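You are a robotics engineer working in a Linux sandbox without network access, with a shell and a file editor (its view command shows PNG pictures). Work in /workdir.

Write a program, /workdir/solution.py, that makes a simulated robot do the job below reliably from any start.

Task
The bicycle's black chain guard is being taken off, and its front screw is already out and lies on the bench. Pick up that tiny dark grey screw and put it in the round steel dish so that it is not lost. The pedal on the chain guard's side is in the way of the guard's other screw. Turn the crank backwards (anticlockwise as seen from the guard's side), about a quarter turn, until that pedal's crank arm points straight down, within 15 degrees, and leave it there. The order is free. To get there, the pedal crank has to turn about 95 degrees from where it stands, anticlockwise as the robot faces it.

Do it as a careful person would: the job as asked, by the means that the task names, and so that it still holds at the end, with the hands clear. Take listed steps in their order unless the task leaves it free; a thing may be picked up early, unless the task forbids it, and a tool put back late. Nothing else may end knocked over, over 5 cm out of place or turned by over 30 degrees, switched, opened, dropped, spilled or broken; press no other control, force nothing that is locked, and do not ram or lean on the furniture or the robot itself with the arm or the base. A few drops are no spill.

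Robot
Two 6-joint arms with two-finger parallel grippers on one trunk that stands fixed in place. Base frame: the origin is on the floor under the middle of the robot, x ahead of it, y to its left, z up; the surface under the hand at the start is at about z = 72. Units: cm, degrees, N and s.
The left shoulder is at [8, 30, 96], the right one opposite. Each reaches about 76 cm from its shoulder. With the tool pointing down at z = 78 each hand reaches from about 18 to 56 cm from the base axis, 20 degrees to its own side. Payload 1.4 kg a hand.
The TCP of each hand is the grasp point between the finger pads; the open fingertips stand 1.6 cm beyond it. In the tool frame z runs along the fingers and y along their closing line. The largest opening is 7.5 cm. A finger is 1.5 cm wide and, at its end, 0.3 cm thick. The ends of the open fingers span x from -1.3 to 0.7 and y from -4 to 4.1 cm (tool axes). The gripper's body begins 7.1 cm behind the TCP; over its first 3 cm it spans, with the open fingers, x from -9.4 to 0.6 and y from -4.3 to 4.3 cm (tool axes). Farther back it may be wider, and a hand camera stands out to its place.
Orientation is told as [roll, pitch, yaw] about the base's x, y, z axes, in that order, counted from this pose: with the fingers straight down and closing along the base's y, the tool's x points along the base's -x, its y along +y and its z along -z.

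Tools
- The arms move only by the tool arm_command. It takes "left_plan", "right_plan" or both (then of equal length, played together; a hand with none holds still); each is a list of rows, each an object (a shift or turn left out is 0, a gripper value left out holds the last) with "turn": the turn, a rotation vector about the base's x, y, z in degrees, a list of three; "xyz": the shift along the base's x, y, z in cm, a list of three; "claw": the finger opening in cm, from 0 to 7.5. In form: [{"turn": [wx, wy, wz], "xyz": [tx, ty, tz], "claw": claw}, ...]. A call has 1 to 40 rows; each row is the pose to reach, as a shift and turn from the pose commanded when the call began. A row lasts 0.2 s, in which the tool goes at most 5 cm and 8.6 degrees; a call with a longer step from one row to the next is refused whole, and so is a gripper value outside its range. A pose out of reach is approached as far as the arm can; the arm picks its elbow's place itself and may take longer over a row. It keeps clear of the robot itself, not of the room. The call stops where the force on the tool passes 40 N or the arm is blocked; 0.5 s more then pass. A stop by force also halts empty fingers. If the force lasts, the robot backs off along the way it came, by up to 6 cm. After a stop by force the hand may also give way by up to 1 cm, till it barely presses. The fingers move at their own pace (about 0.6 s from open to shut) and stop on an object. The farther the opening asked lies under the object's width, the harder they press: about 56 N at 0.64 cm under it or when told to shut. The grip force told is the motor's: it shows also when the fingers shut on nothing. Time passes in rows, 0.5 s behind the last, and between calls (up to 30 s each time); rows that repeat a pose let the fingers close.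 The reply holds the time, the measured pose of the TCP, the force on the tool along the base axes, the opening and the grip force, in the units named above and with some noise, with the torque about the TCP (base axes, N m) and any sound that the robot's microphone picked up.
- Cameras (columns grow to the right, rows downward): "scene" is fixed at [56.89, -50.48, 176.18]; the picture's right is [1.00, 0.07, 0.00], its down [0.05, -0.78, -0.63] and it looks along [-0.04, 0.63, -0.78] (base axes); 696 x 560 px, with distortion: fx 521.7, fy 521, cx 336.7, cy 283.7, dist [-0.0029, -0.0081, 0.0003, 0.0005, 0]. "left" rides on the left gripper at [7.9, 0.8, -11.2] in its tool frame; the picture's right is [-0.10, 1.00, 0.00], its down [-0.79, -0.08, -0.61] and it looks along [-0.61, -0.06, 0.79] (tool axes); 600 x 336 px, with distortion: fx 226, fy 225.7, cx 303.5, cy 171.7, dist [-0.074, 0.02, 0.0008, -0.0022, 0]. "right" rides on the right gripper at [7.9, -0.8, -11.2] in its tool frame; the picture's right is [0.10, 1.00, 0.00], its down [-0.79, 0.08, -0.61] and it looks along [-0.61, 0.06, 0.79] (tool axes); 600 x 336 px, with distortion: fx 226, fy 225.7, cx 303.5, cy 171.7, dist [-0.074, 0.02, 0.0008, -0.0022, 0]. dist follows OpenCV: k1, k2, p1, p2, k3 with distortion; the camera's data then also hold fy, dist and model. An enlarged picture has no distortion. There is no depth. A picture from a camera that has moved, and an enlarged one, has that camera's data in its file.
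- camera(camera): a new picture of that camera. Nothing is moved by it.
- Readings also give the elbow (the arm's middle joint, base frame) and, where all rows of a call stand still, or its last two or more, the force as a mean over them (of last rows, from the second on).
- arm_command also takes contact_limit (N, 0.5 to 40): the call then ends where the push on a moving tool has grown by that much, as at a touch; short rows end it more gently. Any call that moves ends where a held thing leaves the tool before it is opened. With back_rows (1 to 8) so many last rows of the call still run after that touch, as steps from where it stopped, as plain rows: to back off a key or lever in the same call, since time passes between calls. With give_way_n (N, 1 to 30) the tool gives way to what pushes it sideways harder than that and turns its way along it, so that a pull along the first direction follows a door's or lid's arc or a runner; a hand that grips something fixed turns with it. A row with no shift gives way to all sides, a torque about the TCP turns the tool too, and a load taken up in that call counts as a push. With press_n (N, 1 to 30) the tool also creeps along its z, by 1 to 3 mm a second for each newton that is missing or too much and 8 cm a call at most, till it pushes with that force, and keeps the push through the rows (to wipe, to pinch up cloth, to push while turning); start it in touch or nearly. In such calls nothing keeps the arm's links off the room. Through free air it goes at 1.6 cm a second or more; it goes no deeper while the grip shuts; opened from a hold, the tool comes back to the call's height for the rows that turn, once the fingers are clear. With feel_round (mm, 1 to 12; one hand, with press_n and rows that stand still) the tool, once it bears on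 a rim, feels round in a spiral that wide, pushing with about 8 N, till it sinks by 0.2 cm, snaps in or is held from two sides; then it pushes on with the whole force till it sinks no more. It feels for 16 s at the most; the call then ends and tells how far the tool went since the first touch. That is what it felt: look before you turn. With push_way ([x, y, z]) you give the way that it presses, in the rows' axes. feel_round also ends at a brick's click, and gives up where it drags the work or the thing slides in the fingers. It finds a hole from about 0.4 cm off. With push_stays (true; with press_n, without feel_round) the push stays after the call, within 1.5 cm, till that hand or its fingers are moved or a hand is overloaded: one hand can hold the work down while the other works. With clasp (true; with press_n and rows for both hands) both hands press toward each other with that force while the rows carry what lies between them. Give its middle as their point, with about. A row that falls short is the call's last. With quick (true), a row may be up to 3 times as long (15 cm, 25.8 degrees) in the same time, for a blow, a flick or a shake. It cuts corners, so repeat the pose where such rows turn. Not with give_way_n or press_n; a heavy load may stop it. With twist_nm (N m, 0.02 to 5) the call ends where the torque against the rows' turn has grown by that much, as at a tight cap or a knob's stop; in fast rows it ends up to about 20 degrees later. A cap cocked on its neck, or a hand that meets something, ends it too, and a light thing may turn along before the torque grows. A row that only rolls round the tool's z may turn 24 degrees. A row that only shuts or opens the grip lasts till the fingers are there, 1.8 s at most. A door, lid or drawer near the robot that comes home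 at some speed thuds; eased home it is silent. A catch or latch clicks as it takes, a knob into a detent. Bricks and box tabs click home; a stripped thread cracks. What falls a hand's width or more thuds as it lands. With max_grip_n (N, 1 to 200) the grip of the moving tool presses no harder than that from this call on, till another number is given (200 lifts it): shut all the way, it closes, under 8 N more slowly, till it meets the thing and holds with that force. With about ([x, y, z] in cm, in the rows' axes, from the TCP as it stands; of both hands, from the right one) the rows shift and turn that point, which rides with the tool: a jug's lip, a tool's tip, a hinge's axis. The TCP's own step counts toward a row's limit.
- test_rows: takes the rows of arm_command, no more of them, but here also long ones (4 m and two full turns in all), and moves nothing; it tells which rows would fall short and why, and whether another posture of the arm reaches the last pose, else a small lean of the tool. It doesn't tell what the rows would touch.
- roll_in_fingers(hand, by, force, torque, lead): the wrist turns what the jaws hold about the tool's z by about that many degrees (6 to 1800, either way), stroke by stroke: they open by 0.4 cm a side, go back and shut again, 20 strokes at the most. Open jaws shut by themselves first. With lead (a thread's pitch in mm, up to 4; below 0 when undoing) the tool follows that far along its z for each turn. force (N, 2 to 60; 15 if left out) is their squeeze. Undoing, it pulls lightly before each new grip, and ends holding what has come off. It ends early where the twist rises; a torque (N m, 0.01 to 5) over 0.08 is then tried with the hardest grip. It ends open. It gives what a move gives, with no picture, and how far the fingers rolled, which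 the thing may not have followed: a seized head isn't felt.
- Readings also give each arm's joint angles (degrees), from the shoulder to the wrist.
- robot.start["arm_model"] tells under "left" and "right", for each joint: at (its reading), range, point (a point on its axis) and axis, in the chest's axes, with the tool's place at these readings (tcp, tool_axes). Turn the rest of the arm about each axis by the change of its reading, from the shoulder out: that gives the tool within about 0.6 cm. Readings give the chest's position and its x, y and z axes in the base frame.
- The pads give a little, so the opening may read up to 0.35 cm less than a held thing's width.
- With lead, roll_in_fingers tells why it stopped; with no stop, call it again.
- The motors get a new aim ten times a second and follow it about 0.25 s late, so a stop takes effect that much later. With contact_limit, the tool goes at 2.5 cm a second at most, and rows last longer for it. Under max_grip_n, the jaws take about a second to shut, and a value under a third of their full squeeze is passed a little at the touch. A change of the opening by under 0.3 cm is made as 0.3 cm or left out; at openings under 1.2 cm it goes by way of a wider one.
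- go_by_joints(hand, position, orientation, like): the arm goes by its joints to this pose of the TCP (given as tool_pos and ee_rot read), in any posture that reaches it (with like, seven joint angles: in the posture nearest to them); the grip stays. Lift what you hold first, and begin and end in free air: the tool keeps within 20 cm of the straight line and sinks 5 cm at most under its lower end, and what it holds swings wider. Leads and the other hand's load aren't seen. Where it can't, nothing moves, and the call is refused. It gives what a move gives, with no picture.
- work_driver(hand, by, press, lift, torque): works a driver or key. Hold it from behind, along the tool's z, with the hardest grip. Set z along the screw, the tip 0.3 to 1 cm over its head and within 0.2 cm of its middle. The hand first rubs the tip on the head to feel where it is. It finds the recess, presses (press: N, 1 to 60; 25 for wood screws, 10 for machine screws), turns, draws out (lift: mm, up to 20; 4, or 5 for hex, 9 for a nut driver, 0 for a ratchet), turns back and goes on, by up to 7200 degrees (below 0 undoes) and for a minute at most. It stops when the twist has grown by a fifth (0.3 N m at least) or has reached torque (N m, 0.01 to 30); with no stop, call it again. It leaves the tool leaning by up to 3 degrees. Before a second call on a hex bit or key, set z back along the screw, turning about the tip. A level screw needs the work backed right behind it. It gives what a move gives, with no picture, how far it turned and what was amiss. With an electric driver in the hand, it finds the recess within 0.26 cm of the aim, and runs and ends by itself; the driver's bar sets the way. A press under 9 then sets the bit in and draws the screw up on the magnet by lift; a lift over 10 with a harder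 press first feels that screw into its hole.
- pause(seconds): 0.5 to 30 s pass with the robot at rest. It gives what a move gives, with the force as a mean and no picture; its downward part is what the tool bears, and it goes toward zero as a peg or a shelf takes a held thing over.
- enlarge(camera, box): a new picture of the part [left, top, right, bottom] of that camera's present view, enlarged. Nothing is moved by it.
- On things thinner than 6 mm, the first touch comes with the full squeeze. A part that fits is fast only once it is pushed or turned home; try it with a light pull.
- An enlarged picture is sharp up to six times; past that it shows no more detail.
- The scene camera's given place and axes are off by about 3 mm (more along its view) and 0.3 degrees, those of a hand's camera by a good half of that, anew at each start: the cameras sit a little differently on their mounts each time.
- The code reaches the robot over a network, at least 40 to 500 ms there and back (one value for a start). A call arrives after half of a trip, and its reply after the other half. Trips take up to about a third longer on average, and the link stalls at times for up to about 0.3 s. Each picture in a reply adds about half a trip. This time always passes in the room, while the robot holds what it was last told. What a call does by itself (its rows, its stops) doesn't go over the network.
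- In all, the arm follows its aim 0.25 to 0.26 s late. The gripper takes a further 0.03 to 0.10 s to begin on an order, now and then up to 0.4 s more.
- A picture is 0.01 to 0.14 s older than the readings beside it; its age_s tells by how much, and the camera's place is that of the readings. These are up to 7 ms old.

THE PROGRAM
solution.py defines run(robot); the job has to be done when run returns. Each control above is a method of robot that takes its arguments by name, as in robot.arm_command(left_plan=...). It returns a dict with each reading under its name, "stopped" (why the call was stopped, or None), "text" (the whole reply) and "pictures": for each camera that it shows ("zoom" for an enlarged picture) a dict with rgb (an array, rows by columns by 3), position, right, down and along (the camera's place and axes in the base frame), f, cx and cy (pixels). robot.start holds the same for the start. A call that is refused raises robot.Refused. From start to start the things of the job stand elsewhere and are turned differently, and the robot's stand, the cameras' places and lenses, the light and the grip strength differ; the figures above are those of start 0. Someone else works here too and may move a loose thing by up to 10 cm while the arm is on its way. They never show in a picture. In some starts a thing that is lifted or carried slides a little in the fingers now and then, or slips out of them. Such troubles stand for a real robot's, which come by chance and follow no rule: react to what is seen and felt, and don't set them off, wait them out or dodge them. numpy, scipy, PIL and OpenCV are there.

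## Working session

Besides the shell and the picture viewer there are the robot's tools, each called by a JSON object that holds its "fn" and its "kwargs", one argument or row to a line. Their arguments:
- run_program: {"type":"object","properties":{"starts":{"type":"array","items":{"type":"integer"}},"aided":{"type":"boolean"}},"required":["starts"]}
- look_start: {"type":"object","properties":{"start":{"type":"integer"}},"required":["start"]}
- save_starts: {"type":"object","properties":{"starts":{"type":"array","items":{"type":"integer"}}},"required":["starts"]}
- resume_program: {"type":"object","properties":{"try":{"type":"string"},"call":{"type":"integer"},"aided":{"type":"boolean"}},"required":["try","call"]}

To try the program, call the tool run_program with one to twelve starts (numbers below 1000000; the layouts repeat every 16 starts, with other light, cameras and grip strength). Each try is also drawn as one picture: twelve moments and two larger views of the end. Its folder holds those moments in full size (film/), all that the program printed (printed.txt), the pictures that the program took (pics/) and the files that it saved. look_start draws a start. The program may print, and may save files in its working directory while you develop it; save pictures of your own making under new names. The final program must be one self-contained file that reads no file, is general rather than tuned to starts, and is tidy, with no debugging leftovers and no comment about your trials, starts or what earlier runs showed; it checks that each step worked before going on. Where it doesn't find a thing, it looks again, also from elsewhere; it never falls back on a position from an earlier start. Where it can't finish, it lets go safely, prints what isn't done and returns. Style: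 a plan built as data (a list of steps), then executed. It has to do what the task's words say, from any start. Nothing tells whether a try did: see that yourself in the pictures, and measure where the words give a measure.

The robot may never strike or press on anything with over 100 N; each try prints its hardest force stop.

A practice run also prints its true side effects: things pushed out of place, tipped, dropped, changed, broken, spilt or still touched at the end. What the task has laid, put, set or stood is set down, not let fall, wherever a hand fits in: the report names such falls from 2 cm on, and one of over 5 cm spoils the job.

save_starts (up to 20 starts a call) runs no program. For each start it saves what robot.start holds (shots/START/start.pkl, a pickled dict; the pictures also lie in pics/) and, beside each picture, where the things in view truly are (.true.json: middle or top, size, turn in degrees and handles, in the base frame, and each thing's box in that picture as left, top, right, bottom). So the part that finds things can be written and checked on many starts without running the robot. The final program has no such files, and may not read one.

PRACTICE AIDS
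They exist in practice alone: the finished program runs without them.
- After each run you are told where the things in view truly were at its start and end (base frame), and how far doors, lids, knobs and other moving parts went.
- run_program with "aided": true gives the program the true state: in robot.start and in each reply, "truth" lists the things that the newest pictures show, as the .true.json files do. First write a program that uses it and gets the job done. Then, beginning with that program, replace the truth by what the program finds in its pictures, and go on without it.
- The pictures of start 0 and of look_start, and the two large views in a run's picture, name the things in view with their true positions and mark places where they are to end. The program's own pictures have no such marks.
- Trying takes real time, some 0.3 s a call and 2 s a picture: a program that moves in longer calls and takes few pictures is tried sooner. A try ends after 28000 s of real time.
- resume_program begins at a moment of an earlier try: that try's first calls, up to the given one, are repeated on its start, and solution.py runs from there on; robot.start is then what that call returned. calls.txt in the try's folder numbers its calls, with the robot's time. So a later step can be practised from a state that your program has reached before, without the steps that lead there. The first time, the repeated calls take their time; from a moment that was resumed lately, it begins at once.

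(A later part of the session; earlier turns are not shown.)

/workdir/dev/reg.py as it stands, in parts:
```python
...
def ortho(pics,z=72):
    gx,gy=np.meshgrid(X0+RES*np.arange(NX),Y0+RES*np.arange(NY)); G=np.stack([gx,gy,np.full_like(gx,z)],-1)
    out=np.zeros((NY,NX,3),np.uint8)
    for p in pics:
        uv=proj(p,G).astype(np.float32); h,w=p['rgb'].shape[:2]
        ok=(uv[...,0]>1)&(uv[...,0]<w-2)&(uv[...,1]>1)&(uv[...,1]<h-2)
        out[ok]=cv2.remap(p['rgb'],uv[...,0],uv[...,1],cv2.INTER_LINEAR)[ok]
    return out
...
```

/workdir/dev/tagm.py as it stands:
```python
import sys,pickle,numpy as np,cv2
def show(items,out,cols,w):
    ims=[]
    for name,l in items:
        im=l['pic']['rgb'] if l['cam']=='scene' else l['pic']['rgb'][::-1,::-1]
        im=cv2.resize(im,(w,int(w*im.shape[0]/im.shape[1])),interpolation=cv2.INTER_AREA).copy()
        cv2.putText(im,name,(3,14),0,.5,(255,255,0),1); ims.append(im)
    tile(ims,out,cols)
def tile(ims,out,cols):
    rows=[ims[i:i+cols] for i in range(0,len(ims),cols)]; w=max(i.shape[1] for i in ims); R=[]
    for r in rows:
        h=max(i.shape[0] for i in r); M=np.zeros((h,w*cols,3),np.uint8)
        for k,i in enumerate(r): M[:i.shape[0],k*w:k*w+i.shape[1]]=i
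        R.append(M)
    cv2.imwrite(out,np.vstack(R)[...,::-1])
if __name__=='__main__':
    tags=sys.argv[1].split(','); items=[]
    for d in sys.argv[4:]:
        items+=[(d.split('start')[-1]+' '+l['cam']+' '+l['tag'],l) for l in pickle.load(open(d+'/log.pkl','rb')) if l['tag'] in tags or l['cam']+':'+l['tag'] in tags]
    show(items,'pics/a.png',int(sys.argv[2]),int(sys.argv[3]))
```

View /workdir/pics/a.png

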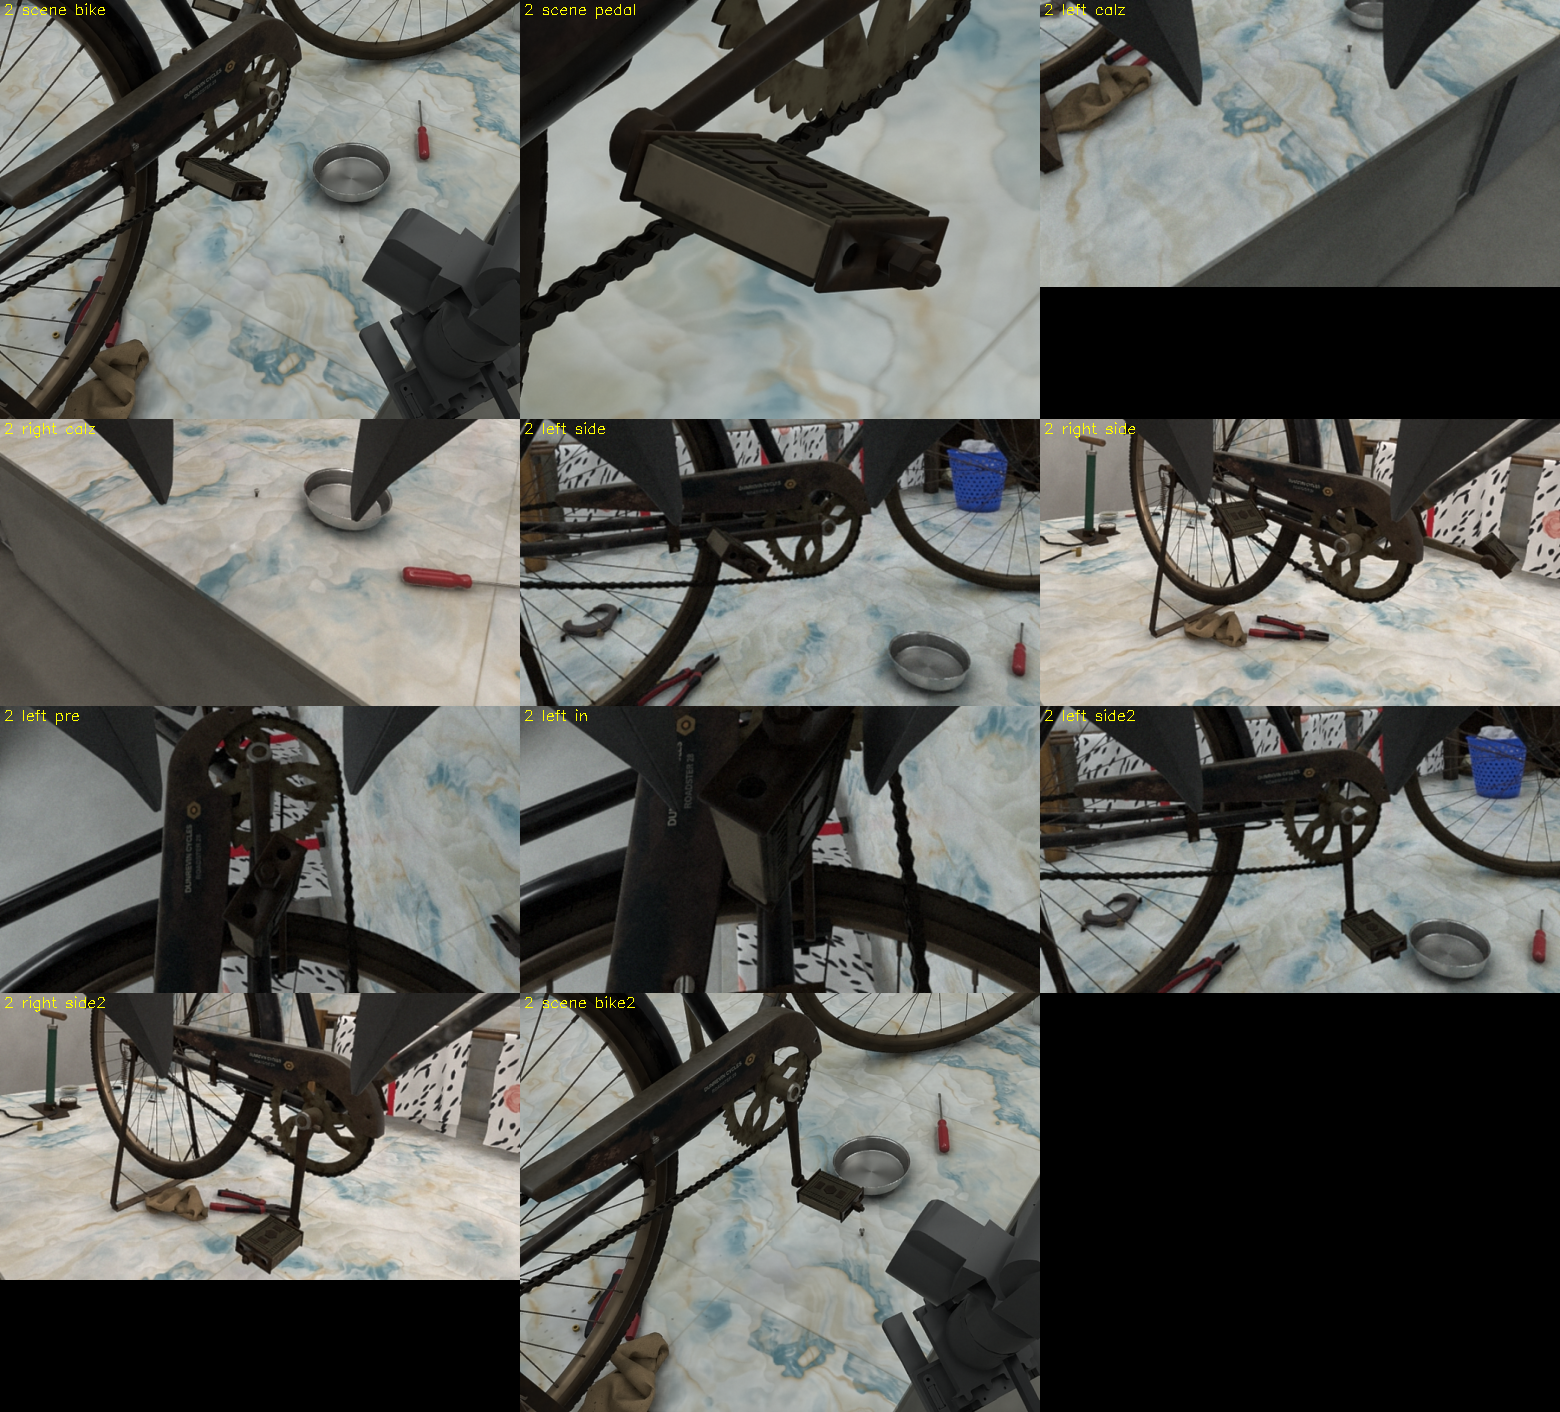

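{"fn": "run_program", "kwargs": {
  "starts": [0,1,3,5,6,7,8,10,11,13,14,15],
  "aided": true
}}

```text
start 0: the program ran to its end; ended at 42 s after 33 calls; force stops 0; side effects: none; picture: runs/006_start0/film.png
truly, at the start (base frame, cm): front guard screw middle [59.3, 2.3, 72.7], turned -46.0 degrees; steel parts dish middle [62.1, -12.5, 74.1], turned -16.0 degrees; pedal crank middle [73.4, 0.1, 105.8], turned to 44.0 degrees (shut 0.0, open 360.0); flat screwdriver middle [48.4, -39.6, 73.1], turned -60.0 degrees; right pedal middle [59.8, 18.0, 107.1], turned to -0.0 degrees (shut 0.0, open 360.0); brown rag middle [72.2, 36.2, 73.5], its own corners [[77.3, 38.5, 72.1], [74.8, 46.2, 72.0], [70.0, 37.9, 72.1], [78.1, 31.1, 72.1]], 25% lying open; bicycle stand middle [74.9, 48.4, 88.6], turned to -0.0 degrees (shut 0.0, open 72.0); stand catch middle [66.8, 53.6, 109.1], turned to -0.0 degrees (shut 0.0, open 90.0); rear brake stirrup middle [74.5, 14.6, 105.3], slid to -0.0 (shut 0.0, open 0.4); rear sprocket middle [70.2, 50.2, 111.2], turned to 105.5 degrees (shut 0.0, open 360.0); chain guard middle [69.5, 14.0, 111.3], turned -90.0 degrees
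truly, at the end (base frame, cm): front guard screw middle [59.3, 2.3, 72.7], turned -46.0 degrees; steel parts dish middle [62.1, -12.5, 74.1], turned -16.0 degrees; pedal crank middle [73.4, 0.1, 105.8], turned to -49.5 degrees (shut 0.0, open 360.0); flat screwdriver middle [48.4, -39.6, 73.1], turned -60.0 degrees; rear guard screw middle [68.3, 23.4, 112.7], turned -90.0 degrees
truly, parts that move: pedal crank turns from 0 (shut) to 360 (open) degrees: 44 at the start, -49.5 to 44 on the way, -49.5 at the end; right pedal turns from 0 (shut) to 360 (open) degrees: -0 at the start, -38.9 to 53 on the way, 53 at the end; bicycle stand turns from 0 (shut) to 72 (open) degrees: -0 at the start, -0 to -0 on the way, -0 at the end; stand catch turns from 0 (shut) to 90 (open) degrees: -0 at the start, -0 to -0 on the way, -0 at the end; rear brake stirrup slides from 0 (shut) to 4 (open) mm: -0 at the start, -0 to -0 on the way, -0 at the end; rear sprocket turns from 0 (shut) to 360 (open) degrees: 105.5 at the start, -4.2 to 105.5 on the way, -4.2 at the end; rear guard bracket turns from 0 (shut) to 0 (open) degrees: -0 at the start, -0 to -0 on the way, -0 at the end; long brake rod slides from -1 (shut) to 5 (open) mm: -0 at the start, -0 to -0 on the way, -0 at the end

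start 1: the program ran to its end; ended at 51 s after 33 calls; force stops 0; side effects: none; picture: runs/006_start1/film.png
truly, at the start (base frame, cm): front guard screw middle [60.3, -5.8, 72.7], turned -75.0 degrees; steel parts dish middle [63.8, -21.6, 74.1], turned -124.0 degrees; pedal crank middle [73.4, 5.1, 105.8], turned to 44.0 degrees (shut 0.0, open 360.0); flat screwdriver middle [48.4, -42.7, 73.1], turned -60.0 degrees; right pedal middle [59.8, 23.0, 107.1], turned to -0.0 degrees (shut 0.0, open 360.0); rear guard bracket middle [68.6, 29.2, 111.0], turned to -0.0 degrees (shut 0.0, open 0.0); brown rag middle [72.2, 41.2, 73.5], its own corners [[77.3, 43.5, 72.1], [74.8, 51.2, 72.0], [70.0, 42.9, 72.1], [78.1, 36.1, 72.1]], 25% lying open; chain guard middle [69.5, 19.0, 111.3], turned -90.0 degrees; bicycle stand middle [74.9, 53.4, 88.6], turned to -0.0 degrees (shut 0.0, open 72.0); front wheel middle [70.3, -56.6, 106.2], turned to 0.9 degrees (shut 0.0, open 360.0); stand catch middle [66.8, 58.6, 109.1], turned to -0.0 degrees (shut 0.0, open 90.0)
truly, at the end (base frame, cm): front guard screw middle [60.3, -5.8, 72.7], turned -75.0 degrees; steel parts dish middle [63.8, -21.6, 74.1], turned -124.0 degrees; pedal crank middle [73.4, 5.1, 105.8], turned to -50.1 degrees (shut 0.0, open 360.0); flat screwdriver middle [48.4, -42.7, 73.1], turned -60.0 degrees; rear guard screw middle [68.3, 28.4, 112.7], turned -90.0 degrees; rear guard bracket middle [68.6, 29.2, 111.0], turned to -0.0 degrees (shut 0.0, open 0.0); right pedal middle [59.7, 5.2, 88.0], turned to 55.0 degrees (shut 0.0, open 360.0); chain guard middle [69.5, 18.9, 111.3], turned -90.0 degrees
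truly, parts that move: pedal crank turns from 0 (shut) to 360 (open) degrees: 44 at the start, -50.1 to 44 on the way, -50.1 at the end; right pedal turns from 0 (shut) to 360 (open) degrees: -0 at the start, -38.5 to 55 on the way, 55 at the end; rear guard bracket turns from 0 (shut) to 0 (open) degrees: -0 at the start, -0 to -0 on the way, -0 at the end; bicycle stand turns from 0 (shut) to 72 (open) degrees: -0 at the start, -0 to -0 on the way, -0 at the end; front wheel turns from 0 (shut) to 360 (open) degrees: 0.9 at the start, 0.9 to 0.9 on the way, 0.9 at the end; stand catch turns from 0 (shut) to 90 (open) degrees: -0 at the start, -0 to -0 on the way, -0 at the end; long brake rod slides from -1 (shut) to 5 (open) mm: -0 at the start, -0 to -0 on the way, -0 at the end; rear brake stirrup slides from 0 (shut) to 4 (open) mm: -0 at the start, -0 to -0 on the way, -0 at the end

start 3: the program ran to its end; ended at 43 s after 33 calls; force stops 0; side effects: none; picture: runs/006_start3/film.png
truly, at the start (base frame, cm): front guard screw middle [57.5, 5.4, 72.7], turned 84.0 degrees; steel parts dish middle [63.7, -13.1, 74.1], turned 73.0 degrees; pedal crank middle [68.4, 5.1, 105.8], turned to 44.0 degrees (shut 0.0, open 360.0); flat screwdriver middle [48.7, -37.6, 73.1], turned -60.0 degrees; right pedal middle [54.8, 23.0, 107.1], turned to -0.0 degrees (shut 0.0, open 360.0); rear guard bracket middle [63.6, 29.2, 111.0], turned to -0.0 degrees (shut 0.0, open 0.0); brown rag middle [67.2, 41.2, 73.5], its own corners [[72.3, 43.5, 72.1], [69.8, 51.2, 72.0], [65.0, 42.9, 72.1], [73.1, 36.1, 72.1]], 25% lying open; chain guard middle [64.5, 19.0, 111.3], turned -90.0 degrees; bicycle stand middle [69.9, 53.4, 88.6], turned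 to -0.0 degrees (shut 0.0, open 72.0); front wheel middle [65.3, -56.6, 106.2], turned to 0.9 degrees (shut 0.0, open 360.0); stand catch middle [61.8, 58.6, 109.1], turned to -0.0 degrees (shut 0.0, open 90.0); pliers handle middle [78.7, 28.6, 72.9], turned to -0.0 degrees (shut -13.0, open 22.0); rear sprocket middle [65.2, 55.2, 111.2], turned to 105.5 degrees (shut 0.0, open 360.0)
truly, at the end (base frame, cm): front guard screw middle [57.5, 5.4, 72.7], turned 84.0 degrees; steel parts dish middle [63.7, -13.1, 74.1], turned 73.0 degrees; pedal crank middle [68.4, 5.1, 105.8], turned to -49.8 degrees (shut 0.0, open 360.0); rear guard screw middle [63.3, 28.4, 112.7], turned -90.0 degrees; rear guard bracket middle [63.6, 29.2, 111.0], turned to -0.0 degrees (shut 0.0, open 0.0); chain guard middle [64.5, 18.9, 111.3], turned -90.0 degrees; flat screwdriver middle [48.7, -37.6, 73.1], turned -60.0 degrees; right pedal middle [54.7, 5.3, 88.0], turned to 59.5 degrees (shut 0.0, open 360.0); stand catch middle [61.8, 58.6, 109.1], turned to -0.0 degrees (shut 0.0, open 90.0); rear sprocket middle [65.2, 55.2, 111.2], turned to -119.6 degrees (shut 0.0, open 360.0); front guard bracket middle [64.2, -4.6, 108.7], turned to -0.0 degrees (shut 0.0, open 0.0)
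truly, parts that move: pedal crank turns from 0 (shut) to 360 (open) degrees: 44 at the start, -49.8 to 44 on the way, -49.8 at the end; right pedal turns from 0 (shut) to 360 (open) degrees: -0 at the start, -34 to 59.5 on the way, 59.5 at the end; rear guard bracket turns from 0 (shut) to 0 (open) degrees: -0 at the start, -0 to -0 on the way, -0 at the end; bicycle stand turns from 0 (shut) to 72 (open) degrees: -0 at the start, -0 to -0 on the way, -0 at the end; front wheel turns from 0 (shut) to 360 (open) degrees: 0.9 at the start, 0.9 to 0.9 on the way, 0.9 at the end; stand catch turns from 0 (shut) to 90 (open) degrees: -0 at the start, -0 to -0 on the way, -0 at the end; pliers handle turns from -13 (shut) to 22 (open) degrees: -0 at the start, -0 to -0 on the way, -0 at the end; rear sprocket turns from 0 (shut) to 360 (open) degrees: 105.5 at the start, -119.6 to 105.5 on the way, -119.6 at the end

start 5: the program ran to its end; ended at 48 s after 33 calls; force stops 0; side effects: none; picture: runs/006_start5/film.png
truly, at the start (base frame, cm): front guard screw middle [55.5, 3.3, 72.7], turned -138.0 degrees; steel parts dish middle [49.5, -16.0, 74.1], turned -63.0 degrees; pedal crank middle [68.4, -4.9, 105.8], turned to 44.0 degrees (shut 0.0, open 360.0); flat screwdriver middle [43.4, -37.9, 73.1], turned -60.0 degrees; right pedal middle [54.8, 13.0, 107.1], turned to -0.0 degrees (shut 0.0, open 360.0); brown rag middle [67.2, 31.2, 73.5], its own corners [[72.3, 33.5, 72.1], [69.8, 41.2, 72.0], [65.0, 32.9, 72.1], [73.1, 26.1, 72.1]], 25% lying open; bicycle stand middle [69.9, 43.4, 88.6], turned to -0.0 degrees (shut 0.0, open 72.0); stand catch middle [61.8, 48.6, 109.1], turned to -0.0 degrees (shut 0.0, open 90.0); rear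 sprocket middle [65.2, 45.2, 111.2], turned to 105.5 degrees (shut 0.0, open 360.0); rear wheel middle [69.9, 45.1, 111.2], turned to 0.0 degrees (shut 0.0, open 360.0); chain guard middle [64.5, 9.0, 111.3], turned -90.0 degrees; pliers handle middle [78.7, 18.6, 72.9], turned to -0.0 degrees (shut -13.0, open 22.0)
truly, at the end (base frame, cm): steel parts dish middle [49.5, -16.0, 74.1], turned -63.0 degrees; pedal crank middle [68.4, -4.9, 105.8], turned to -49.9 degrees (shut 0.0, open 360.0); flat screwdriver middle [43.4, -37.9, 73.1], turned -60.0 degrees; stand catch middle [61.8, 48.6, 109.2], turned to -0.0 degrees (shut 0.0, open 90.0); front guard bracket middle [64.2, -14.6, 108.7], turned to -0.0 degrees (shut 0.0, open 0.0); rear sprocket middle [65.2, 45.2, 111.2], turned to -119.9 degrees (shut 0.0, open 360.0); right pedal middle [54.7, -4.7, 88.0], turned to 61.1 degrees (shut 0.0, open 360.0); chain guard middle [64.5, 8.9, 111.3], turned -90.0 degrees; rear wheel middle [69.9, 45.1, 111.2], turned to 2.0 degrees (shut 0.0, open 360.0)
truly, parts that move: pedal crank turns from 0 (shut) to 360 (open) degrees: 44 at the start, -49.9 to 44 on the way, -49.9 at the end; right pedal turns from 0 (shut) to 360 (open) degrees: -0 at the start, -32.1 to 61.1 on the way, 61.1 at the end; bicycle stand turns from 0 (shut) to 72 (open) degrees: -0 at the start, -0 to -0 on the way, -0 at the end; stand catch turns from 0 (shut) to 90 (open) degrees: -0 at the start, -0 to -0 on the way, -0 at the end; rear sprocket turns from 0 (shut) to 360 (open) degrees: 105.5 at the start, -119.9 to 105.5 on the way, -119.9 at the end; rear wheel turns from 0 (shut) to 360 (open) degrees: 0 at the start, 0 to 2 on the way, 2 at the end; pliers handle turns from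 -13 (shut) to 22 (open) degrees: -0 at the start, -0 to -0 on the way, -0 at the end; front guard bracket turns from 0 (shut) to 0 (open) degrees: -0 at the start, -0 to -0 on the way, -0 at the end

start 6: the program ran to its end; ended at 46 s after 33 calls; force stops 0; side effects: none; picture: runs/006_start6/film.png
truly, at the start (base frame, cm): front guard screw middle [46.3, -12.4, 72.7], turned -149.0 degrees; steel parts dish middle [44.0, -32.4, 74.1], turned 19.0 degrees; pedal crank middle [68.4, 0.1, 105.8], turned to 44.0 degrees (shut 0.0, open 360.0); flat screwdriver middle [43.4, -55.2, 73.1], turned -60.0 degrees; right pedal middle [54.8, 18.0, 107.1], turned to -0.0 degrees (shut 0.0, open 360.0); brown rag middle [67.2, 36.2, 73.5], its own corners [[72.3, 38.5, 72.1], [69.8, 46.2, 72.0], [65.0, 37.9, 72.1], [73.1, 31.1, 72.1]], 25% lying open; rear guard bracket middle [63.6, 24.2, 111.0], turned to -0.0 degrees (shut 0.0, open 0.0); bicycle stand middle [69.9, 48.4, 88.6], turned to -0.0 degrees (shut 0.0, open 72.0); stand catch middle [61.8, 53.6, 109.1], turned to -0.0 degrees (shut 0.0, open 90.0); rear sprocket middle [65.2, 50.2, 111.2], turned to 105.5 degrees (shut 0.0, open 360.0); chain guard middle [64.5, 14.0, 111.3], turned -90.0 degrees; pliers handle middle [78.7, 23.6, 72.9], turned to -0.0 degrees (shut -13.0, open 22.0); rear wheel middle [69.9, 50.1, 111.2], turned to 0.0 degrees (shut 0.0, open 360.0); front wheel middle [65.3, -61.6, 106.2], turned to 0.9 degrees (shut 0.0, open 360.0)
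truly, at the end (base frame, cm): steel parts dish middle [44.0, -32.4, 74.1], turned 19.0 degrees; pedal crank middle [68.4, 0.1, 105.8], turned to -48.9 degrees (shut 0.0, open 360.0); rear guard screw middle [63.3, 23.4, 112.7], turned -90.0 degrees; rear guard bracket middle [63.6, 24.2, 111.0], turned to -0.0 degrees (shut 0.0, open 0.0); flat screwdriver middle [43.4, -55.2, 73.1], turned -60.0 degrees; chain guard middle [64.5, 13.9, 111.3], turned -90.0 degrees; stand catch middle [61.8, 53.6, 109.2], turned to -0.0 degrees (shut 0.0, open 90.0); rear sprocket middle [65.2, 50.2, 111.2], turned to -117.4 degrees (shut 0.0, open 360.0); right pedal middle [54.7, 0.6, 88.0], turned to 56.0 degrees (shut 0.0, open 360.0)
truly, parts that move: pedal crank turns from 0 (shut) to 360 (open) degrees: 44 at the start, -48.9 to 44 on the way, -48.9 at the end; right pedal turns from 0 (shut) to 360 (open) degrees: -0 at the start, -35.8 to 56 on the way, 56 at the end; rear guard bracket turns from 0 (shut) to 0 (open) degrees: -0 at the start, -0 to -0 on the way, -0 at the end; bicycle stand turns from 0 (shut) to 72 (open) degrees: -0 at the start, -0 to -0 on the way, -0 at the end; stand catch turns from 0 (shut) to 90 (open) degrees: -0 at the start, -0 to -0 on the way, -0 at the end; rear sprocket turns from 0 (shut) to 360 (open) degrees: 105.5 at the start, -117.4 to 105.5 on the way, -117.4 at the end; pliers handle turns from -13 (shut) to 22 (open) degrees: -0 at the start, -0 to -0 on the way, -0 at the end; rear wheel turns from 0 (shut) to 360 (open) degrees: 0 at the start, 0 to 2.3 on the way, 2.3 at the end

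start 7: the program ran to its end; ended at 54 s after 33 calls; force stops 0; side effects: none; picture: runs/006_start7/film.png
truly, at the start (base frame, cm): front guard screw middle [60.5, 5.7, 72.7], turned -131.0 degrees; steel parts dish middle [49.7, -17.1, 74.1], turned -54.0 degrees; pedal crank middle [73.4, 0.1, 105.8], turned to 44.0 degrees (shut 0.0, open 360.0); flat screwdriver middle [48.4, -38.6, 73.1], turned -60.0 degrees; right pedal middle [59.8, 18.0, 107.1], turned to -0.0 degrees (shut 0.0, open 360.0); brown rag middle [72.2, 36.2, 73.5], its own corners [[77.3, 38.5, 72.1], [74.8, 46.2, 72.0], [70.0, 37.9, 72.1], [78.1, 31.1, 72.1]], 25% lying open; rear guard bracket middle [68.6, 24.2, 111.0], turned to -0.0 degrees (shut 0.0, open 0.0); rear guard screw middle [68.3, 23.4, 112.7], turned -90.0 degrees; bicycle stand middle [74.9, 48.4, 88.6], turned to -0.0 degrees (shut 0.0, open 72.0); stand catch middle [66.8, 53.6, 109.1], turned to -0.0 degrees (shut 0.0, open 90.0); rear brake stirrup middle [74.5, 14.6, 105.3], slid to -0.0 (shut 0.0, open 0.4); rear sprocket middle [70.2, 50.2, 111.2], turned to 105.5 degrees (shut 0.0, open 360.0); chain guard middle [69.5, 14.0, 111.3], turned -90.0 degrees
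truly, at the end (base frame, cm): front guard screw middle [60.5, 5.7, 72.7], turned -131.0 degrees; steel parts dish middle [49.7, -17.1, 74.1], turned -54.0 degrees; pedal crank middle [73.4, 0.1, 105.8], turned to -50.1 degrees (shut 0.0, open 360.0); flat screwdriver middle [48.4, -38.6, 73.1], turned -60.0 degrees; rear guard screw middle [68.3, 23.4, 112.7], turned -90.0 degrees; rear guard bracket middle [68.6, 24.2, 111.0], turned to -0.0 degrees (shut 0.0, open 0.0)
truly, parts that move: pedal crank turns from 0 (shut) to 360 (open) degrees: 44 at the start, -50.1 to 44 on the way, -50.1 at the end; right pedal turns from 0 (shut) to 360 (open) degrees: -0 at the start, -35.4 to 59.1 on the way, 59.1 at the end; rear guard bracket turns from 0 (shut) to 0 (open) degrees: -0 at the start, -0 to -0 on the way, -0 at the end; bicycle stand turns from 0 (shut) to 72 (open) degrees: -0 at the start, -0 to -0 on the way, -0 at the end; stand catch turns from 0 (shut) to 90 (open) degrees: -0 at the start, -0 to -0 on the way, -0 at the end; rear brake stirrup slides from 0 (shut) to 4 (open) mm: -0 at the start, -0 to -0 on the way, -0 at the end; rear sprocket turns from 0 (shut) to 360 (open) degrees: 105.5 at the start, -4.8 to 105.5 on the way, -4.8 at the end; long brake rod slides from -1 (shut) to 5 (open) mm: -0 at the start, -0 to -0 on the way, -0 at the end

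start 8: the program ran to its end; ended at 48 s after 33 calls; force stops 0; side effects: none; picture: runs/006_start8/film.png
truly, at the start (base frame, cm): front guard screw middle [52.8, -3.0, 72.7], turned 104.0 degrees; steel parts dish middle [63.8, -16.8, 74.1], turned 117.0 degrees; pedal crank middle [73.4, 5.1, 105.8], turned to 44.0 degrees (shut 0.0, open 360.0); flat screwdriver middle [48.4, -41.5, 73.1], turned -60.0 degrees; right pedal middle [59.8, 23.0, 107.1], turned to -0.0 degrees (shut 0.0, open 360.0); rear guard screw middle [68.3, 28.4, 112.7], turned -90.0 degrees; brown rag middle [72.2, 41.2, 73.5], its own corners [[77.3, 43.5, 72.1], [74.8, 51.2, 72.0], [70.0, 42.9, 72.1], [78.1, 36.1, 72.1]], 25% lying open; rear brake stirrup middle [74.5, 19.6, 105.3], slid to -0.0 (shut 0.0, open 0.4); chain guard middle [69.5, 19.0, 111.3], turned -90.0 degrees; bicycle stand middle [74.9, 53.4, 88.6], turned to -0.0 degrees (shut 0.0, open 72.0); front wheel middle [70.3, -56.6, 106.2], turned to 0.9 degrees (shut 0.0, open 360.0)
truly, at the end (base frame, cm): front guard screw middle [52.8, -3.0, 72.7], turned 104.0 degrees; steel parts dish middle [63.8, -16.8, 74.1], turned 117.0 degrees; pedal crank middle [73.4, 5.1, 105.8], turned to -51.5 degrees (shut 0.0, open 360.0); flat screwdriver middle [48.4, -41.5, 73.1], turned -60.0 degrees; rear guard screw middle [68.3, 28.4, 112.7], turned -90.0 degrees; chain guard middle [69.5, 19.0, 111.3], turned -90.0 degrees; right pedal middle [59.7, 4.8, 88.0], turned to 122.2 degrees (shut 0.0, open 360.0)
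truly, parts that move: pedal crank turns from 0 (shut) to 360 (open) degrees: 44 at the start, -51.5 to 44 on the way, -51.5 at the end; right pedal turns from 0 (shut) to 360 (open) degrees: -0 at the start, -29.6 to 122.5 on the way, 122.2 at the end; rear brake stirrup slides from 0 (shut) to 4 (open) mm: -0 at the start, -0 to -0 on the way, -0 at the end; bicycle stand turns from 0 (shut) to 72 (open) degrees: -0 at the start, -0 to -0 on the way, -0 at the end; front wheel turns from 0 (shut) to 360 (open) degrees: 0.9 at the start, 0.9 to 0.9 on the way, 0.9 at the end; long brake rod slides from -1 (shut) to 5 (open) mm: -0 at the start, -0 to -0 on the way, -0 at the end; rear guard bracket turns from 0 (shut) to 0 (open) degrees: -0 at the start, -0 to -0 on the way, -0 at the end; lower bell crank turns from -1 (shut) to 5 (open) degrees: -0 at the start, -0 to -0 on the way, -0 at the end

start 10: the program ran to its end; ended at 41 s after 33 calls; force stops 0; side effects: none; picture: runs/006_start10/film.png
truly, at the start (base frame, cm): front guard screw middle [61.6, 3.9, 72.7], turned -47.0 degrees; steel parts dish middle [47.0, -16.2, 74.1], turned 14.0 degrees; pedal crank middle [73.4, 0.1, 105.8], turned to 44.0 degrees (shut 0.0, open 360.0); flat screwdriver middle [48.4, -39.5, 73.1], turned -60.0 degrees; right pedal middle [59.8, 18.0, 107.1], turned to -0.0 degrees (shut 0.0, open 360.0); brown rag middle [72.2, 36.2, 73.5], its own corners [[77.3, 38.5, 72.1], [74.8, 46.2, 72.0], [70.0, 37.9, 72.1], [78.1, 31.1, 72.1]], 25% lying open; bicycle stand middle [74.9, 48.4, 88.6], turned to -0.0 degrees (shut 0.0, open 72.0); stand catch middle [66.8, 53.6, 109.1], turned to -0.0 degrees (shut 0.0, open 90.0); rear brake stirrup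 middle [74.5, 14.6, 105.3], slid to -0.0 (shut 0.0, open 0.4); rear sprocket middle [70.2, 50.2, 111.2], turned to 105.5 degrees (shut 0.0, open 360.0); chain guard middle [69.5, 14.0, 111.3], turned -90.0 degrees
truly, at the end (base frame, cm): front guard screw middle [61.6, 3.9, 72.7], turned -47.0 degrees; steel parts dish middle [47.0, -16.2, 74.1], turned 14.0 degrees; pedal crank middle [73.4, 0.1, 105.8], turned to -50.4 degrees (shut 0.0, open 360.0); flat screwdriver middle [48.4, -39.5, 73.1], turned -60.0 degrees; rear guard screw middle [68.3, 23.4, 112.7], turned -90.0 degrees
truly, parts that move: pedal crank turns from 0 (shut) to 360 (open) degrees: 44 at the start, -50.4 to 44 on the way, -50.4 at the end; right pedal turns from 0 (shut) to 360 (open) degrees: -0 at the start, -32.3 to 64.9 on the way, 64.9 at the end; bicycle stand turns from 0 (shut) to 72 (open) degrees: -0 at the start, -0 to -0 on the way, -0 at the end; stand catch turns from 0 (shut) to 90 (open) degrees: -0 at the start, -0 to -0 on the way, -0 at the end; rear brake stirrup slides from 0 (shut) to 4 (open) mm: -0 at the start, -0 to -0 on the way, -0 at the end; rear sprocket turns from 0 (shut) to 360 (open) degrees: 105.5 at the start, -8 to 105.5 on the way, -8 at the end; long brake rod slides from -1 (shut) to 5 (open) mm: -0 at the start, -0 to -0 on the way, -0 at the end; lower bell crank turns from -1 (shut) to 5 (open) degrees: -0 at the start, -0 to -0 on the way, -0 at the end

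start 11: the program ran to its end; ended at 56 s after 33 calls; force stops 0; side effects: none; picture: runs/006_start11/film.png
truly, at the start (base frame, cm): front guard screw middle [54.7, 4.5, 72.7], turned 103.0 degrees; steel parts dish middle [53.2, -11.9, 74.1], turned -150.0 degrees; pedal crank middle [68.4, -4.9, 105.8], turned to 44.0 degrees (shut 0.0, open 360.0); flat screwdriver middle [43.4, -33.5, 73.1], turned -60.0 degrees; right pedal middle [54.8, 13.0, 107.1], turned to -0.0 degrees (shut 0.0, open 360.0); brown rag middle [67.2, 31.2, 73.5], its own corners [[72.3, 33.5, 72.1], [69.8, 41.2, 72.0], [65.0, 32.9, 72.1], [73.1, 26.1, 72.1]], 25% lying open; bicycle stand middle [69.9, 43.4, 88.6], turned to -0.0 degrees (shut 0.0, open 72.0); rear sprocket middle [65.2, 45.2, 111.2], turned to 105.5 degrees (shut 0.0, open 360.0); lower bell crank middle [67.2, -11.2, 110.0], turned to -0.0 degrees (shut -1.0, open 5.0); rear brake stirrup middle [69.5, 9.6, 105.3], slid to -0.0 (shut 0.0, open 0.4); rear wheel middle [69.9, 45.1, 111.2], turned to 0.0 degrees (shut 0.0, open 360.0); chain guard middle [64.5, 9.0, 111.3], turned -90.0 degrees; pliers handle middle [78.7, 18.6, 72.9], turned to -0.0 degrees (shut -13.0, open 22.0)
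truly, at the end (base frame, cm): steel parts dish middle [53.2, -11.9, 74.1], turned -150.0 degrees; pedal crank middle [68.4, -4.9, 105.8], turned to -50.0 degrees (shut 0.0, open 360.0); flat screwdriver middle [43.4, -33.5, 73.1], turned -60.0 degrees; rear guard screw middle [63.3, 18.4, 112.7], turned -90.0 degrees; stand catch middle [61.8, 48.6, 109.2], turned to -0.0 degrees (shut 0.0, open 90.0); front guard bracket middle [64.2, -14.6, 108.7], turned to -0.0 degrees (shut 0.0, open 0.0); rear sprocket middle [65.2, 45.2, 111.2], turned to -120.0 degrees (shut 0.0, open 360.0); right pedal middle [54.7, -4.7, 88.0], turned to 56.2 degrees (shut 0.0, open 360.0); chain guard middle [64.5, 8.9, 111.3], turned -90.0 degrees; lower bell crank middle [67.2, -11.2, 110.0], turned to -0.0 degrees (shut -1.0, open 5.0); rear wheel middle [69.9, 45.1, 111.2], turned to 3.5 degrees (shut 0.0, open 360.0)
truly, parts that move: pedal crank turns from 0 (shut) to 360 (open) degrees: 44 at the start, -50 to 44 on the way, -50 at the end; right pedal turns from 0 (shut) to 360 (open) degrees: -0 at the start, -37 to 56.2 on the way, 56.2 at the end; bicycle stand turns from 0 (shut) to 72 (open) degrees: -0 at the start, -0 to -0 on the way, -0 at the end; rear sprocket turns from 0 (shut) to 360 (open) degrees: 105.5 at the start, -120 to 105.5 on the way, -120 at the end; lower bell crank turns from -1 (shut) to 5 (open) degrees: -0 at the start, -0 to -0 on the way, -0 at the end; rear brake stirrup slides from 0 (shut) to 4 (open) mm: -0 at the start, -0 to -0 on the way, -0 at the end; rear wheel turns from 0 (shut) to 360 (open) degrees: 0 at the start, 0 to 3.5 on the way, 3.5 at the end; pliers handle turns from -13 (shut) to 22 (open) degrees: -0 at the start, -0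 to -0 on the way, -0 at the end

start 13: the program ran to its end; ended at 55 s after 33 calls; force stops 1, the hardest at 40 N; side effects: none; picture: runs/006_start13/film.png
truly, at the start (base frame, cm): front guard screw middle [66.7, -3.3, 72.7], turned -139.0 degrees; steel parts dish middle [53.0, -23.9, 74.1], turned -168.0 degrees; pedal crank middle [73.4, -4.9, 105.8], turned to 44.0 degrees (shut 0.0, open 360.0); flat screwdriver middle [59.0, -47.6, 73.1], turned -60.0 degrees; right pedal middle [59.8, 13.0, 107.1], turned to -0.0 degrees (shut 0.0, open 360.0); brown rag middle [72.2, 31.2, 73.5], its own corners [[77.3, 33.5, 72.1], [74.8, 41.2, 72.0], [70.0, 32.9, 72.1], [78.1, 26.1, 72.1]], 25% lying open; bicycle stand middle [74.9, 43.4, 88.6], turned to -0.0 degrees (shut 0.0, open 72.0); rear sprocket middle [70.2, 45.2, 111.2], turned to 105.5 degrees (shut 0.0, open 360.0); lower bell crank middle [72.2, -11.2, 110.0], turned to -0.0 degrees (shut -1.0, open 5.0); rear brake stirrup middle [74.5, 9.6, 105.3], slid to -0.0 (shut 0.0, open 0.4); rear wheel middle [74.9, 45.1, 111.2], turned to 0.0 degrees (shut 0.0, open 360.0)
truly, at the end (base frame, cm): front guard screw middle [66.7, -3.3, 72.7], turned -139.0 degrees; steel parts dish middle [53.0, -23.9, 74.1], turned -168.0 degrees; pedal crank middle [73.4, -4.9, 105.8], turned to -48.4 degrees (shut 0.0, open 360.0); rear guard screw middle [68.3, 18.4, 112.7], turned -90.0 degrees; front guard bracket middle [69.2, -14.6, 108.7], turned to -0.0 degrees (shut 0.0, open 0.0); right pedal middle [59.7, -4.2, 88.0], turned to 52.6 degrees (shut 0.0, open 360.0); stand catch middle [66.8, 48.6, 109.2], turned to -0.0 degrees (shut 0.0, open 90.0)
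truly, parts that move: pedal crank turns from 0 (shut) to 360 (open) degrees: 44 at the start, -48.4 to 44.4 on the way, -48.4 at the end; right pedal turns from 0 (shut) to 360 (open) degrees: -0 at the start, -39.5 to 52.7 on the way, 52.6 at the end; bicycle stand turns from 0 (shut) to 72 (open) degrees: -0 at the start, -0 to -0 on the way, -0 at the end; rear sprocket turns from 0 (shut) to 360 (open) degrees: 105.5 at the start, 0.2 to 106.7 on the way, 0.2 at the end; lower bell crank turns from -1 (shut) to 5 (open) degrees: -0 at the start, -0 to -0 on the way, -0 at the end; rear brake stirrup slides from 0 (shut) to 4 (open) mm: -0 at the start, -0 to -0 on the way, -0 at the end; rear wheel turns from 0 (shut) to 360 (open) degrees: 0 at the start, 0 to 10.6 on the way, 10.6 at the end; front guard bracket turns from 0 (shut) to 0 (open) degrees: -0 at the start, -0 to -0 on the way, -0 at the end

start 14: the program ran to its end; ended at 47 s after 33 calls; force stops 0; side effects: none; picture: runs/006_start14/film.png
truly, at the start (base frame, cm): front guard screw middle [55.1, 7.7, 72.7], turned -172.0 degrees; steel parts dish middle [46.3, -9.4, 74.1], turned -11.0 degrees; pedal crank middle [73.4, 0.1, 105.8], turned to 44.0 degrees (shut 0.0, open 360.0); flat screwdriver middle [48.4, -30.9, 73.1], turned -60.0 degrees; right pedal middle [59.8, 18.0, 107.1], turned to -0.0 degrees (shut 0.0, open 360.0); brown rag middle [72.2, 36.2, 73.5], its own corners [[77.3, 38.5, 72.1], [74.8, 46.2, 72.0], [70.0, 37.9, 72.1], [78.1, 31.1, 72.1]], 25% lying open; bicycle stand middle [74.9, 48.4, 88.6], turned to -0.0 degrees (shut 0.0, open 72.0); rear brake stirrup middle [74.5, 14.6, 105.3], slid to -0.0 (shut 0.0, open 0.4); rear sprocket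 middle [70.2, 50.2, 111.2], turned to 105.5 degrees (shut 0.0, open 360.0); chain guard middle [69.5, 14.0, 111.3], turned -90.0 degrees
truly, at the end (base frame, cm): steel parts dish middle [46.3, -9.4, 74.1], turned -11.0 degrees; pedal crank middle [73.4, 0.1, 105.8], turned to -49.1 degrees (shut 0.0, open 360.0); flat screwdriver middle [48.4, -30.9, 73.1], turned -60.0 degrees; rear guard screw middle [68.3, 23.4, 112.7], turned -90.0 degrees
truly, parts that move: pedal crank turns from 0 (shut) to 360 (open) degrees: 44 at the start, -49.1 to 44 on the way, -49.1 at the end; right pedal turns from 0 (shut) to 360 (open) degrees: -0 at the start, -39.9 to 52.2 on the way, 52.2 at the end; bicycle stand turns from 0 (shut) to 72 (open) degrees: -0 at the start, -0 to -0 on the way, -0 at the end; rear brake stirrup slides from 0 (shut) to 4 (open) mm: -0 at the start, -0 to -0 on the way, -0 at the end; rear sprocket turns from 0 (shut) to 360 (open) degrees: 105.5 at the start, -1.6 to 105.5 on the way, -1.6 at the end; long brake rod slides from -1 (shut) to 5 (open) mm: -0 at the start, -0 to -0 on the way, -0 at the end; lower bell crank turns from -1 (shut) to 5 (open) degrees: -0 at the start, -0 to -0 on the way, -0 at the end; rear guard bracket turns from 0 (shut) to 0 (open) degrees: -0 at the start, -0 to -0 on the way, -0 at the end

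start 15: the program ran to its end; ended at 46 s after 33 calls; force stops 0; side effects: none; picture: runs/006_start15/film.png
truly, at the start (base frame, cm): front guard screw middle [64.3, -2.2, 72.7], turned 117.0 degrees; steel parts dish middle [65.9, -21.7, 74.1], turned -7.0 degrees; pedal crank middle [73.4, 0.1, 105.8], turned to 44.0 degrees (shut 0.0, open 360.0); flat screwdriver middle [52.2, -42.6, 73.1], turned -60.0 degrees; right pedal middle [59.8, 18.0, 107.1], turned to -0.0 degrees (shut 0.0, open 360.0); brown rag middle [72.2, 36.2, 73.5], its own corners [[77.3, 38.5, 72.1], [74.8, 46.2, 72.0], [70.0, 37.9, 72.1], [78.1, 31.1, 72.1]], 25% lying open; bicycle stand middle [74.9, 48.4, 88.6], turned to -0.0 degrees (shut 0.0, open 72.0); rear brake stirrup middle [74.5, 14.6, 105.3], slid to -0.0 (shut 0.0, open 0.4); chain guard middle [69.5, 14.0, 111.3], turned -90.0 degrees; rear sprocket middle [70.2, 50.2, 111.2], turned to 105.5 degrees (shut 0.0, open 360.0)
truly, at the end (base frame, cm): front guard screw middle [64.3, -2.2, 72.7], turned 117.0 degrees; steel parts dish middle [65.9, -21.7, 74.1], turned -7.0 degrees; pedal crank middle [73.4, 0.1, 105.8], turned to -47.4 degrees (shut 0.0, open 360.0); flat screwdriver middle [52.2, -42.6, 73.1], turned -60.0 degrees; rear guard screw middle [68.3, 23.4, 112.7], turned -90.0 degrees
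truly, parts that move: pedal crank turns from 0 (shut) to 360 (open) degrees: 44 at the start, -47.4 to 44 on the way, -47.4 at the end; right pedal turns from 0 (shut) to 360 (open) degrees: -0 at the start, -36.5 to 54.2 on the way, 54.2 at the end; bicycle stand turns from 0 (shut) to 72 (open) degrees: -0 at the start, -0 to -0 on the way, -0 at the end; rear brake stirrup slides from 0 (shut) to 4 (open) mm: -0 at the start, -0 to -0 on the way, -0 at the end; rear sprocket turns from 0 (shut) to 360 (open) degrees: 105.5 at the start, -2.8 to 105.5 on the way, -2.8 at the end; long brake rod slides from -1 (shut) to 5 (open) mm: -0 at the start, -0 to -0 on the way, -0 at the end; lower bell crank turns from -1 (shut) to 5 (open) degrees: -0 at the start, -0 to -0 on the way, -0 at the end; rear guard bracket turns from 0 (shut) to 0 (open) degrees: -0 at the start, -0 to -0 on the way, -0 at the end
```

```bash
cd /workdir; for s in 13 8; do cat runs/006_start$s/out.txt | sed 's/  */ /g; s/ None//; s/\[\]//' | sed -n 5,14p|cut -c1-220; done; grep -h '^grip' runs/006*/out.txt | sed 's/  */ /g; s/ None//; s/.*dP/dP/'; python3 dev/tagm.py in,bike2 2 500 runs/006_start13 runs/006_start8
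```

```text
pre t 19.0 P [ 43.8 13. 107.1] dP [0. 0.08 0.38] dR [-0.5 -0. 0.4] F [0.3, -1.1, 2.2] w 7.5 0.1 
in t 22.5 P [ 57.8 13. 107.1] dP [-1.47 -0.05 0.03] dR [-0.1 0.2 0.3] F [0.4, -0.3, 0.3] w 7.49 0.0 stopped in row 10 (left hand): the force on the tool passed its limit at 40 N (the readings are from after the stop); th
grip t 27.3 P [ 57.8 13. 107.1] dP [-1.48 -0.06 -0.87] dR [0.5 1.8 0.11] F [0.4, -0.5, -0.1] w 2.48 26.3 
arc t 29.8 P [57.8 12.03 99.84] dP [-1.59 0.07 0.08] dR [-0. 0.7 0.5] F [-0.6, 1.0, 0.5] w 2.5 29.9 
arc t 32.3 P [57.8 8.24 93.58] dP [-1.73 0.38 -0.13] dR [0.09 0.8 0.8 ] F [-5.3, 4.6, 2.3] w 2.5 29.6 
arc t 34.7 P [57.8 2.27 89.35] dP [-1.8 0.56 -0.4 ] dR [0.19 0.9 1.2 ] F [-7.1, 5.2, 2.4] w 2.5 29.6 
arc t 37.2 P [57.8 -4.9 87.85] dP [-1.85 0.52 -0.54] dR [0.19 0.8 1.4 ] F [-6.1, 4.8, 1.1] w 2.5 29.0 
open t 39.9 P [57.8 -4.9 87.85] dP [-1.9 0.5 -0.54] dR [0.09 0.8 1.5 ] F [-1.1, 1.2, 1.1] w 7.49 0.1 
out t 42.6 P [44.8 -4.9 87.85] dP [-1.25 0.02 -0.73] dR [0.3 0.6 0.1] F [2.0, -3.1, -3.9] w 7.49 0.0 
 t 45.0 P [ 38. 14. 100.] dP [-1.32 -0.31 0.06] dR [-0.8 -0.3 0.4] F [2.0, -4.6, -3.5] w 7.49 0.1 
pre t 14.6 P [ 43.8 23. 107.1] dP [-0.06 -0.04 0.2 ] dR [-0.3 -0.2 0. ] F [-1.2, -0.2, 3.4] w 7.49 0.1 
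in t 17.4 P [ 57.8 23. 107.1] dP [-1.51 -0.05 -1.79] dR [1.26 3.32 1.44] F [-26.0, 1.7, -0.7] w 7.49 0.2 
grip t 24.3 P [ 57.8 23. 107.1] dP [-1.51 -0.65 -2.78] dR [1.45 4.92 1.26] F [-24.3, -3.3, -1.5] w 1.6 30.4 
arc t 26.6 P [57.8 22.03 99.84] dP [-1.33 -0.09 2.37] dR [-1.28 -4.73 2.86] F [-21.7, -1.7, 3.1] w 0.0 13.3 
arc t 28.8 P [57.8 18.24 93.58] dP [-1.51 0.48 -0.06] dR [ 0.61 -0.18 3.3 ] F [-20.1, 2.1, 4.4] w 0.0 13.8 
arc t 31.1 P [57.8 12.27 89.35] dP [-1.5 0.88 -0.74] dR [1.27 1.04 3.61] F [-13.6, 2.6, 3.0] w 0.0 14.0 
arc t 33.3 P [57.8 5.1 87.85] dP [-1.39 0.39 -1.02] dR [1.77 1.53 2.12] F [-11.0, 3.3, 1.6] w 0.0 13.8 
open t 35.4 P [57.8 5.1 87.85] dP [-1.45 -0.01 -0.17] dR [1. 0.12 2.2 ] F [-11.6, 2.6, 1.5] w 7.49 0.1 
out t 37.9 P [44.8 5.1 87.85] dP [ 0.16 -0. -1.05] dR [ 2.8 2.1 -0.05] F [2.7, -2.4, -2.1] w 7.49 0.0 
 t 39.8 P [ 38. 14. 100.] dP [ 0.06 -0.1 0.09] dR [-0.3 -0.2 -0.1] F [2.8, -2.4, -1.6] w 7.49 0.0 
dP [-0.01 -0.18 -0.33] dR [ 0.1 0.6 -0.5] F [-2.0, 1.2, -0.2] w 2.31 27.5 []
dP [-0.18 -0.19 0.05] dR [ 0. 0.1 -0.4] F [-3.7, 0.4, -0.3] w 2.26 31.3 []
dP [-0.17 -0.27 1.36] dR [-1.53 -2.99 -1.06] F [-2.0, 0.1, 0.3] w 2.22 29.2 []
dP [-0.21 -0.08 -0.17] dR [ 0.1 0.2 -0.6] F [-1.1, 0.5, 0.7] w 2.3 27.6 []
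dP [-1.48 -0.06 -0.87] dR [0.5 1.8 0.11] F [0.4, -0.5, -0.1] w 2.48 26.3 []
dP [-0.14 -0.18 -0.41] dR [ 0.2 0.9 -0.4] F [-3.3, 0.9, 0.6] w 2.37 28.9 []
dP [-0.01 -1.17 -0.08] dR [ 0. 0.2 -2.6] F [-0.6, -1.2, -1.1] w 2.26 25.6 []
dP [-0.07 -0.12 -0.61] dR [ 0.1 0.9 -0.3] F [-1.2, -0.2, -0.6] w 2.28 27.8 []
dP [-0.15 -0.02 -0.33] dR [ 0. 0.2 -0.2] F [-0.9, 0.6, 0.2] w 2.24 26.5 []
dP [-0.18 -0.23 -0.71] dR [ 0.31 1.4 -0.6 ] F [-2.2, 0.7, 0.5] w 2.33 31.4 []
dP [-0.09 -0.16 0.12] dR [-0.5 -0.3 -0.4] F [-3.4, 0.8, 0.0] w 2.23 29.5 []
dP [-1.51 -0.65 -2.78] dR [1.45 4.92 1.26] F [-24.3, -3.3, -1.5] w 1.6 30.4 []
```

View /workdir/pics/a.png

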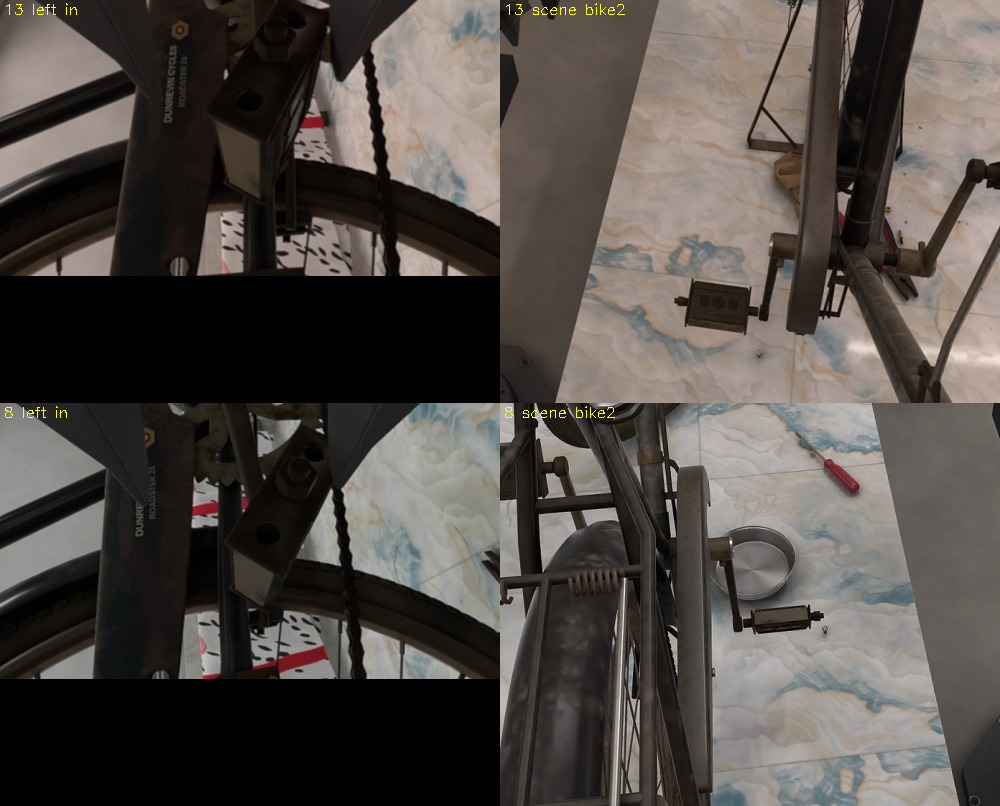

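```bash
cd /workdir; cat > dev/v1.py <<'EOF'
from reg import *
from tagm import tile
import glob,reg
ims=[]
for d in ['runs/005_start2']+[f'runs/006_start{i}' for i in (0,1,3,5,6,7,8,10,11,13,14)]:
    log=pickle.load(open(d+'/log.pkl','rb'))
    O=ortho([l['pic'] for l in log if l['tag'] in('all','ortho')])
    O=cv2.resize(O[:680,:500].transpose(1,0,2)[::-1,::-1],None,fx=.76,fy=.76,interpolation=cv2.INTER_AREA).copy(); cv2.putText(O,d[-7:],(3,14),0,.5,(255,255,0),1); ims.append(O)
tile(ims,'pics/a.png',3)
EOF
python3 dev/v1.py
```

```text
(no output)
```

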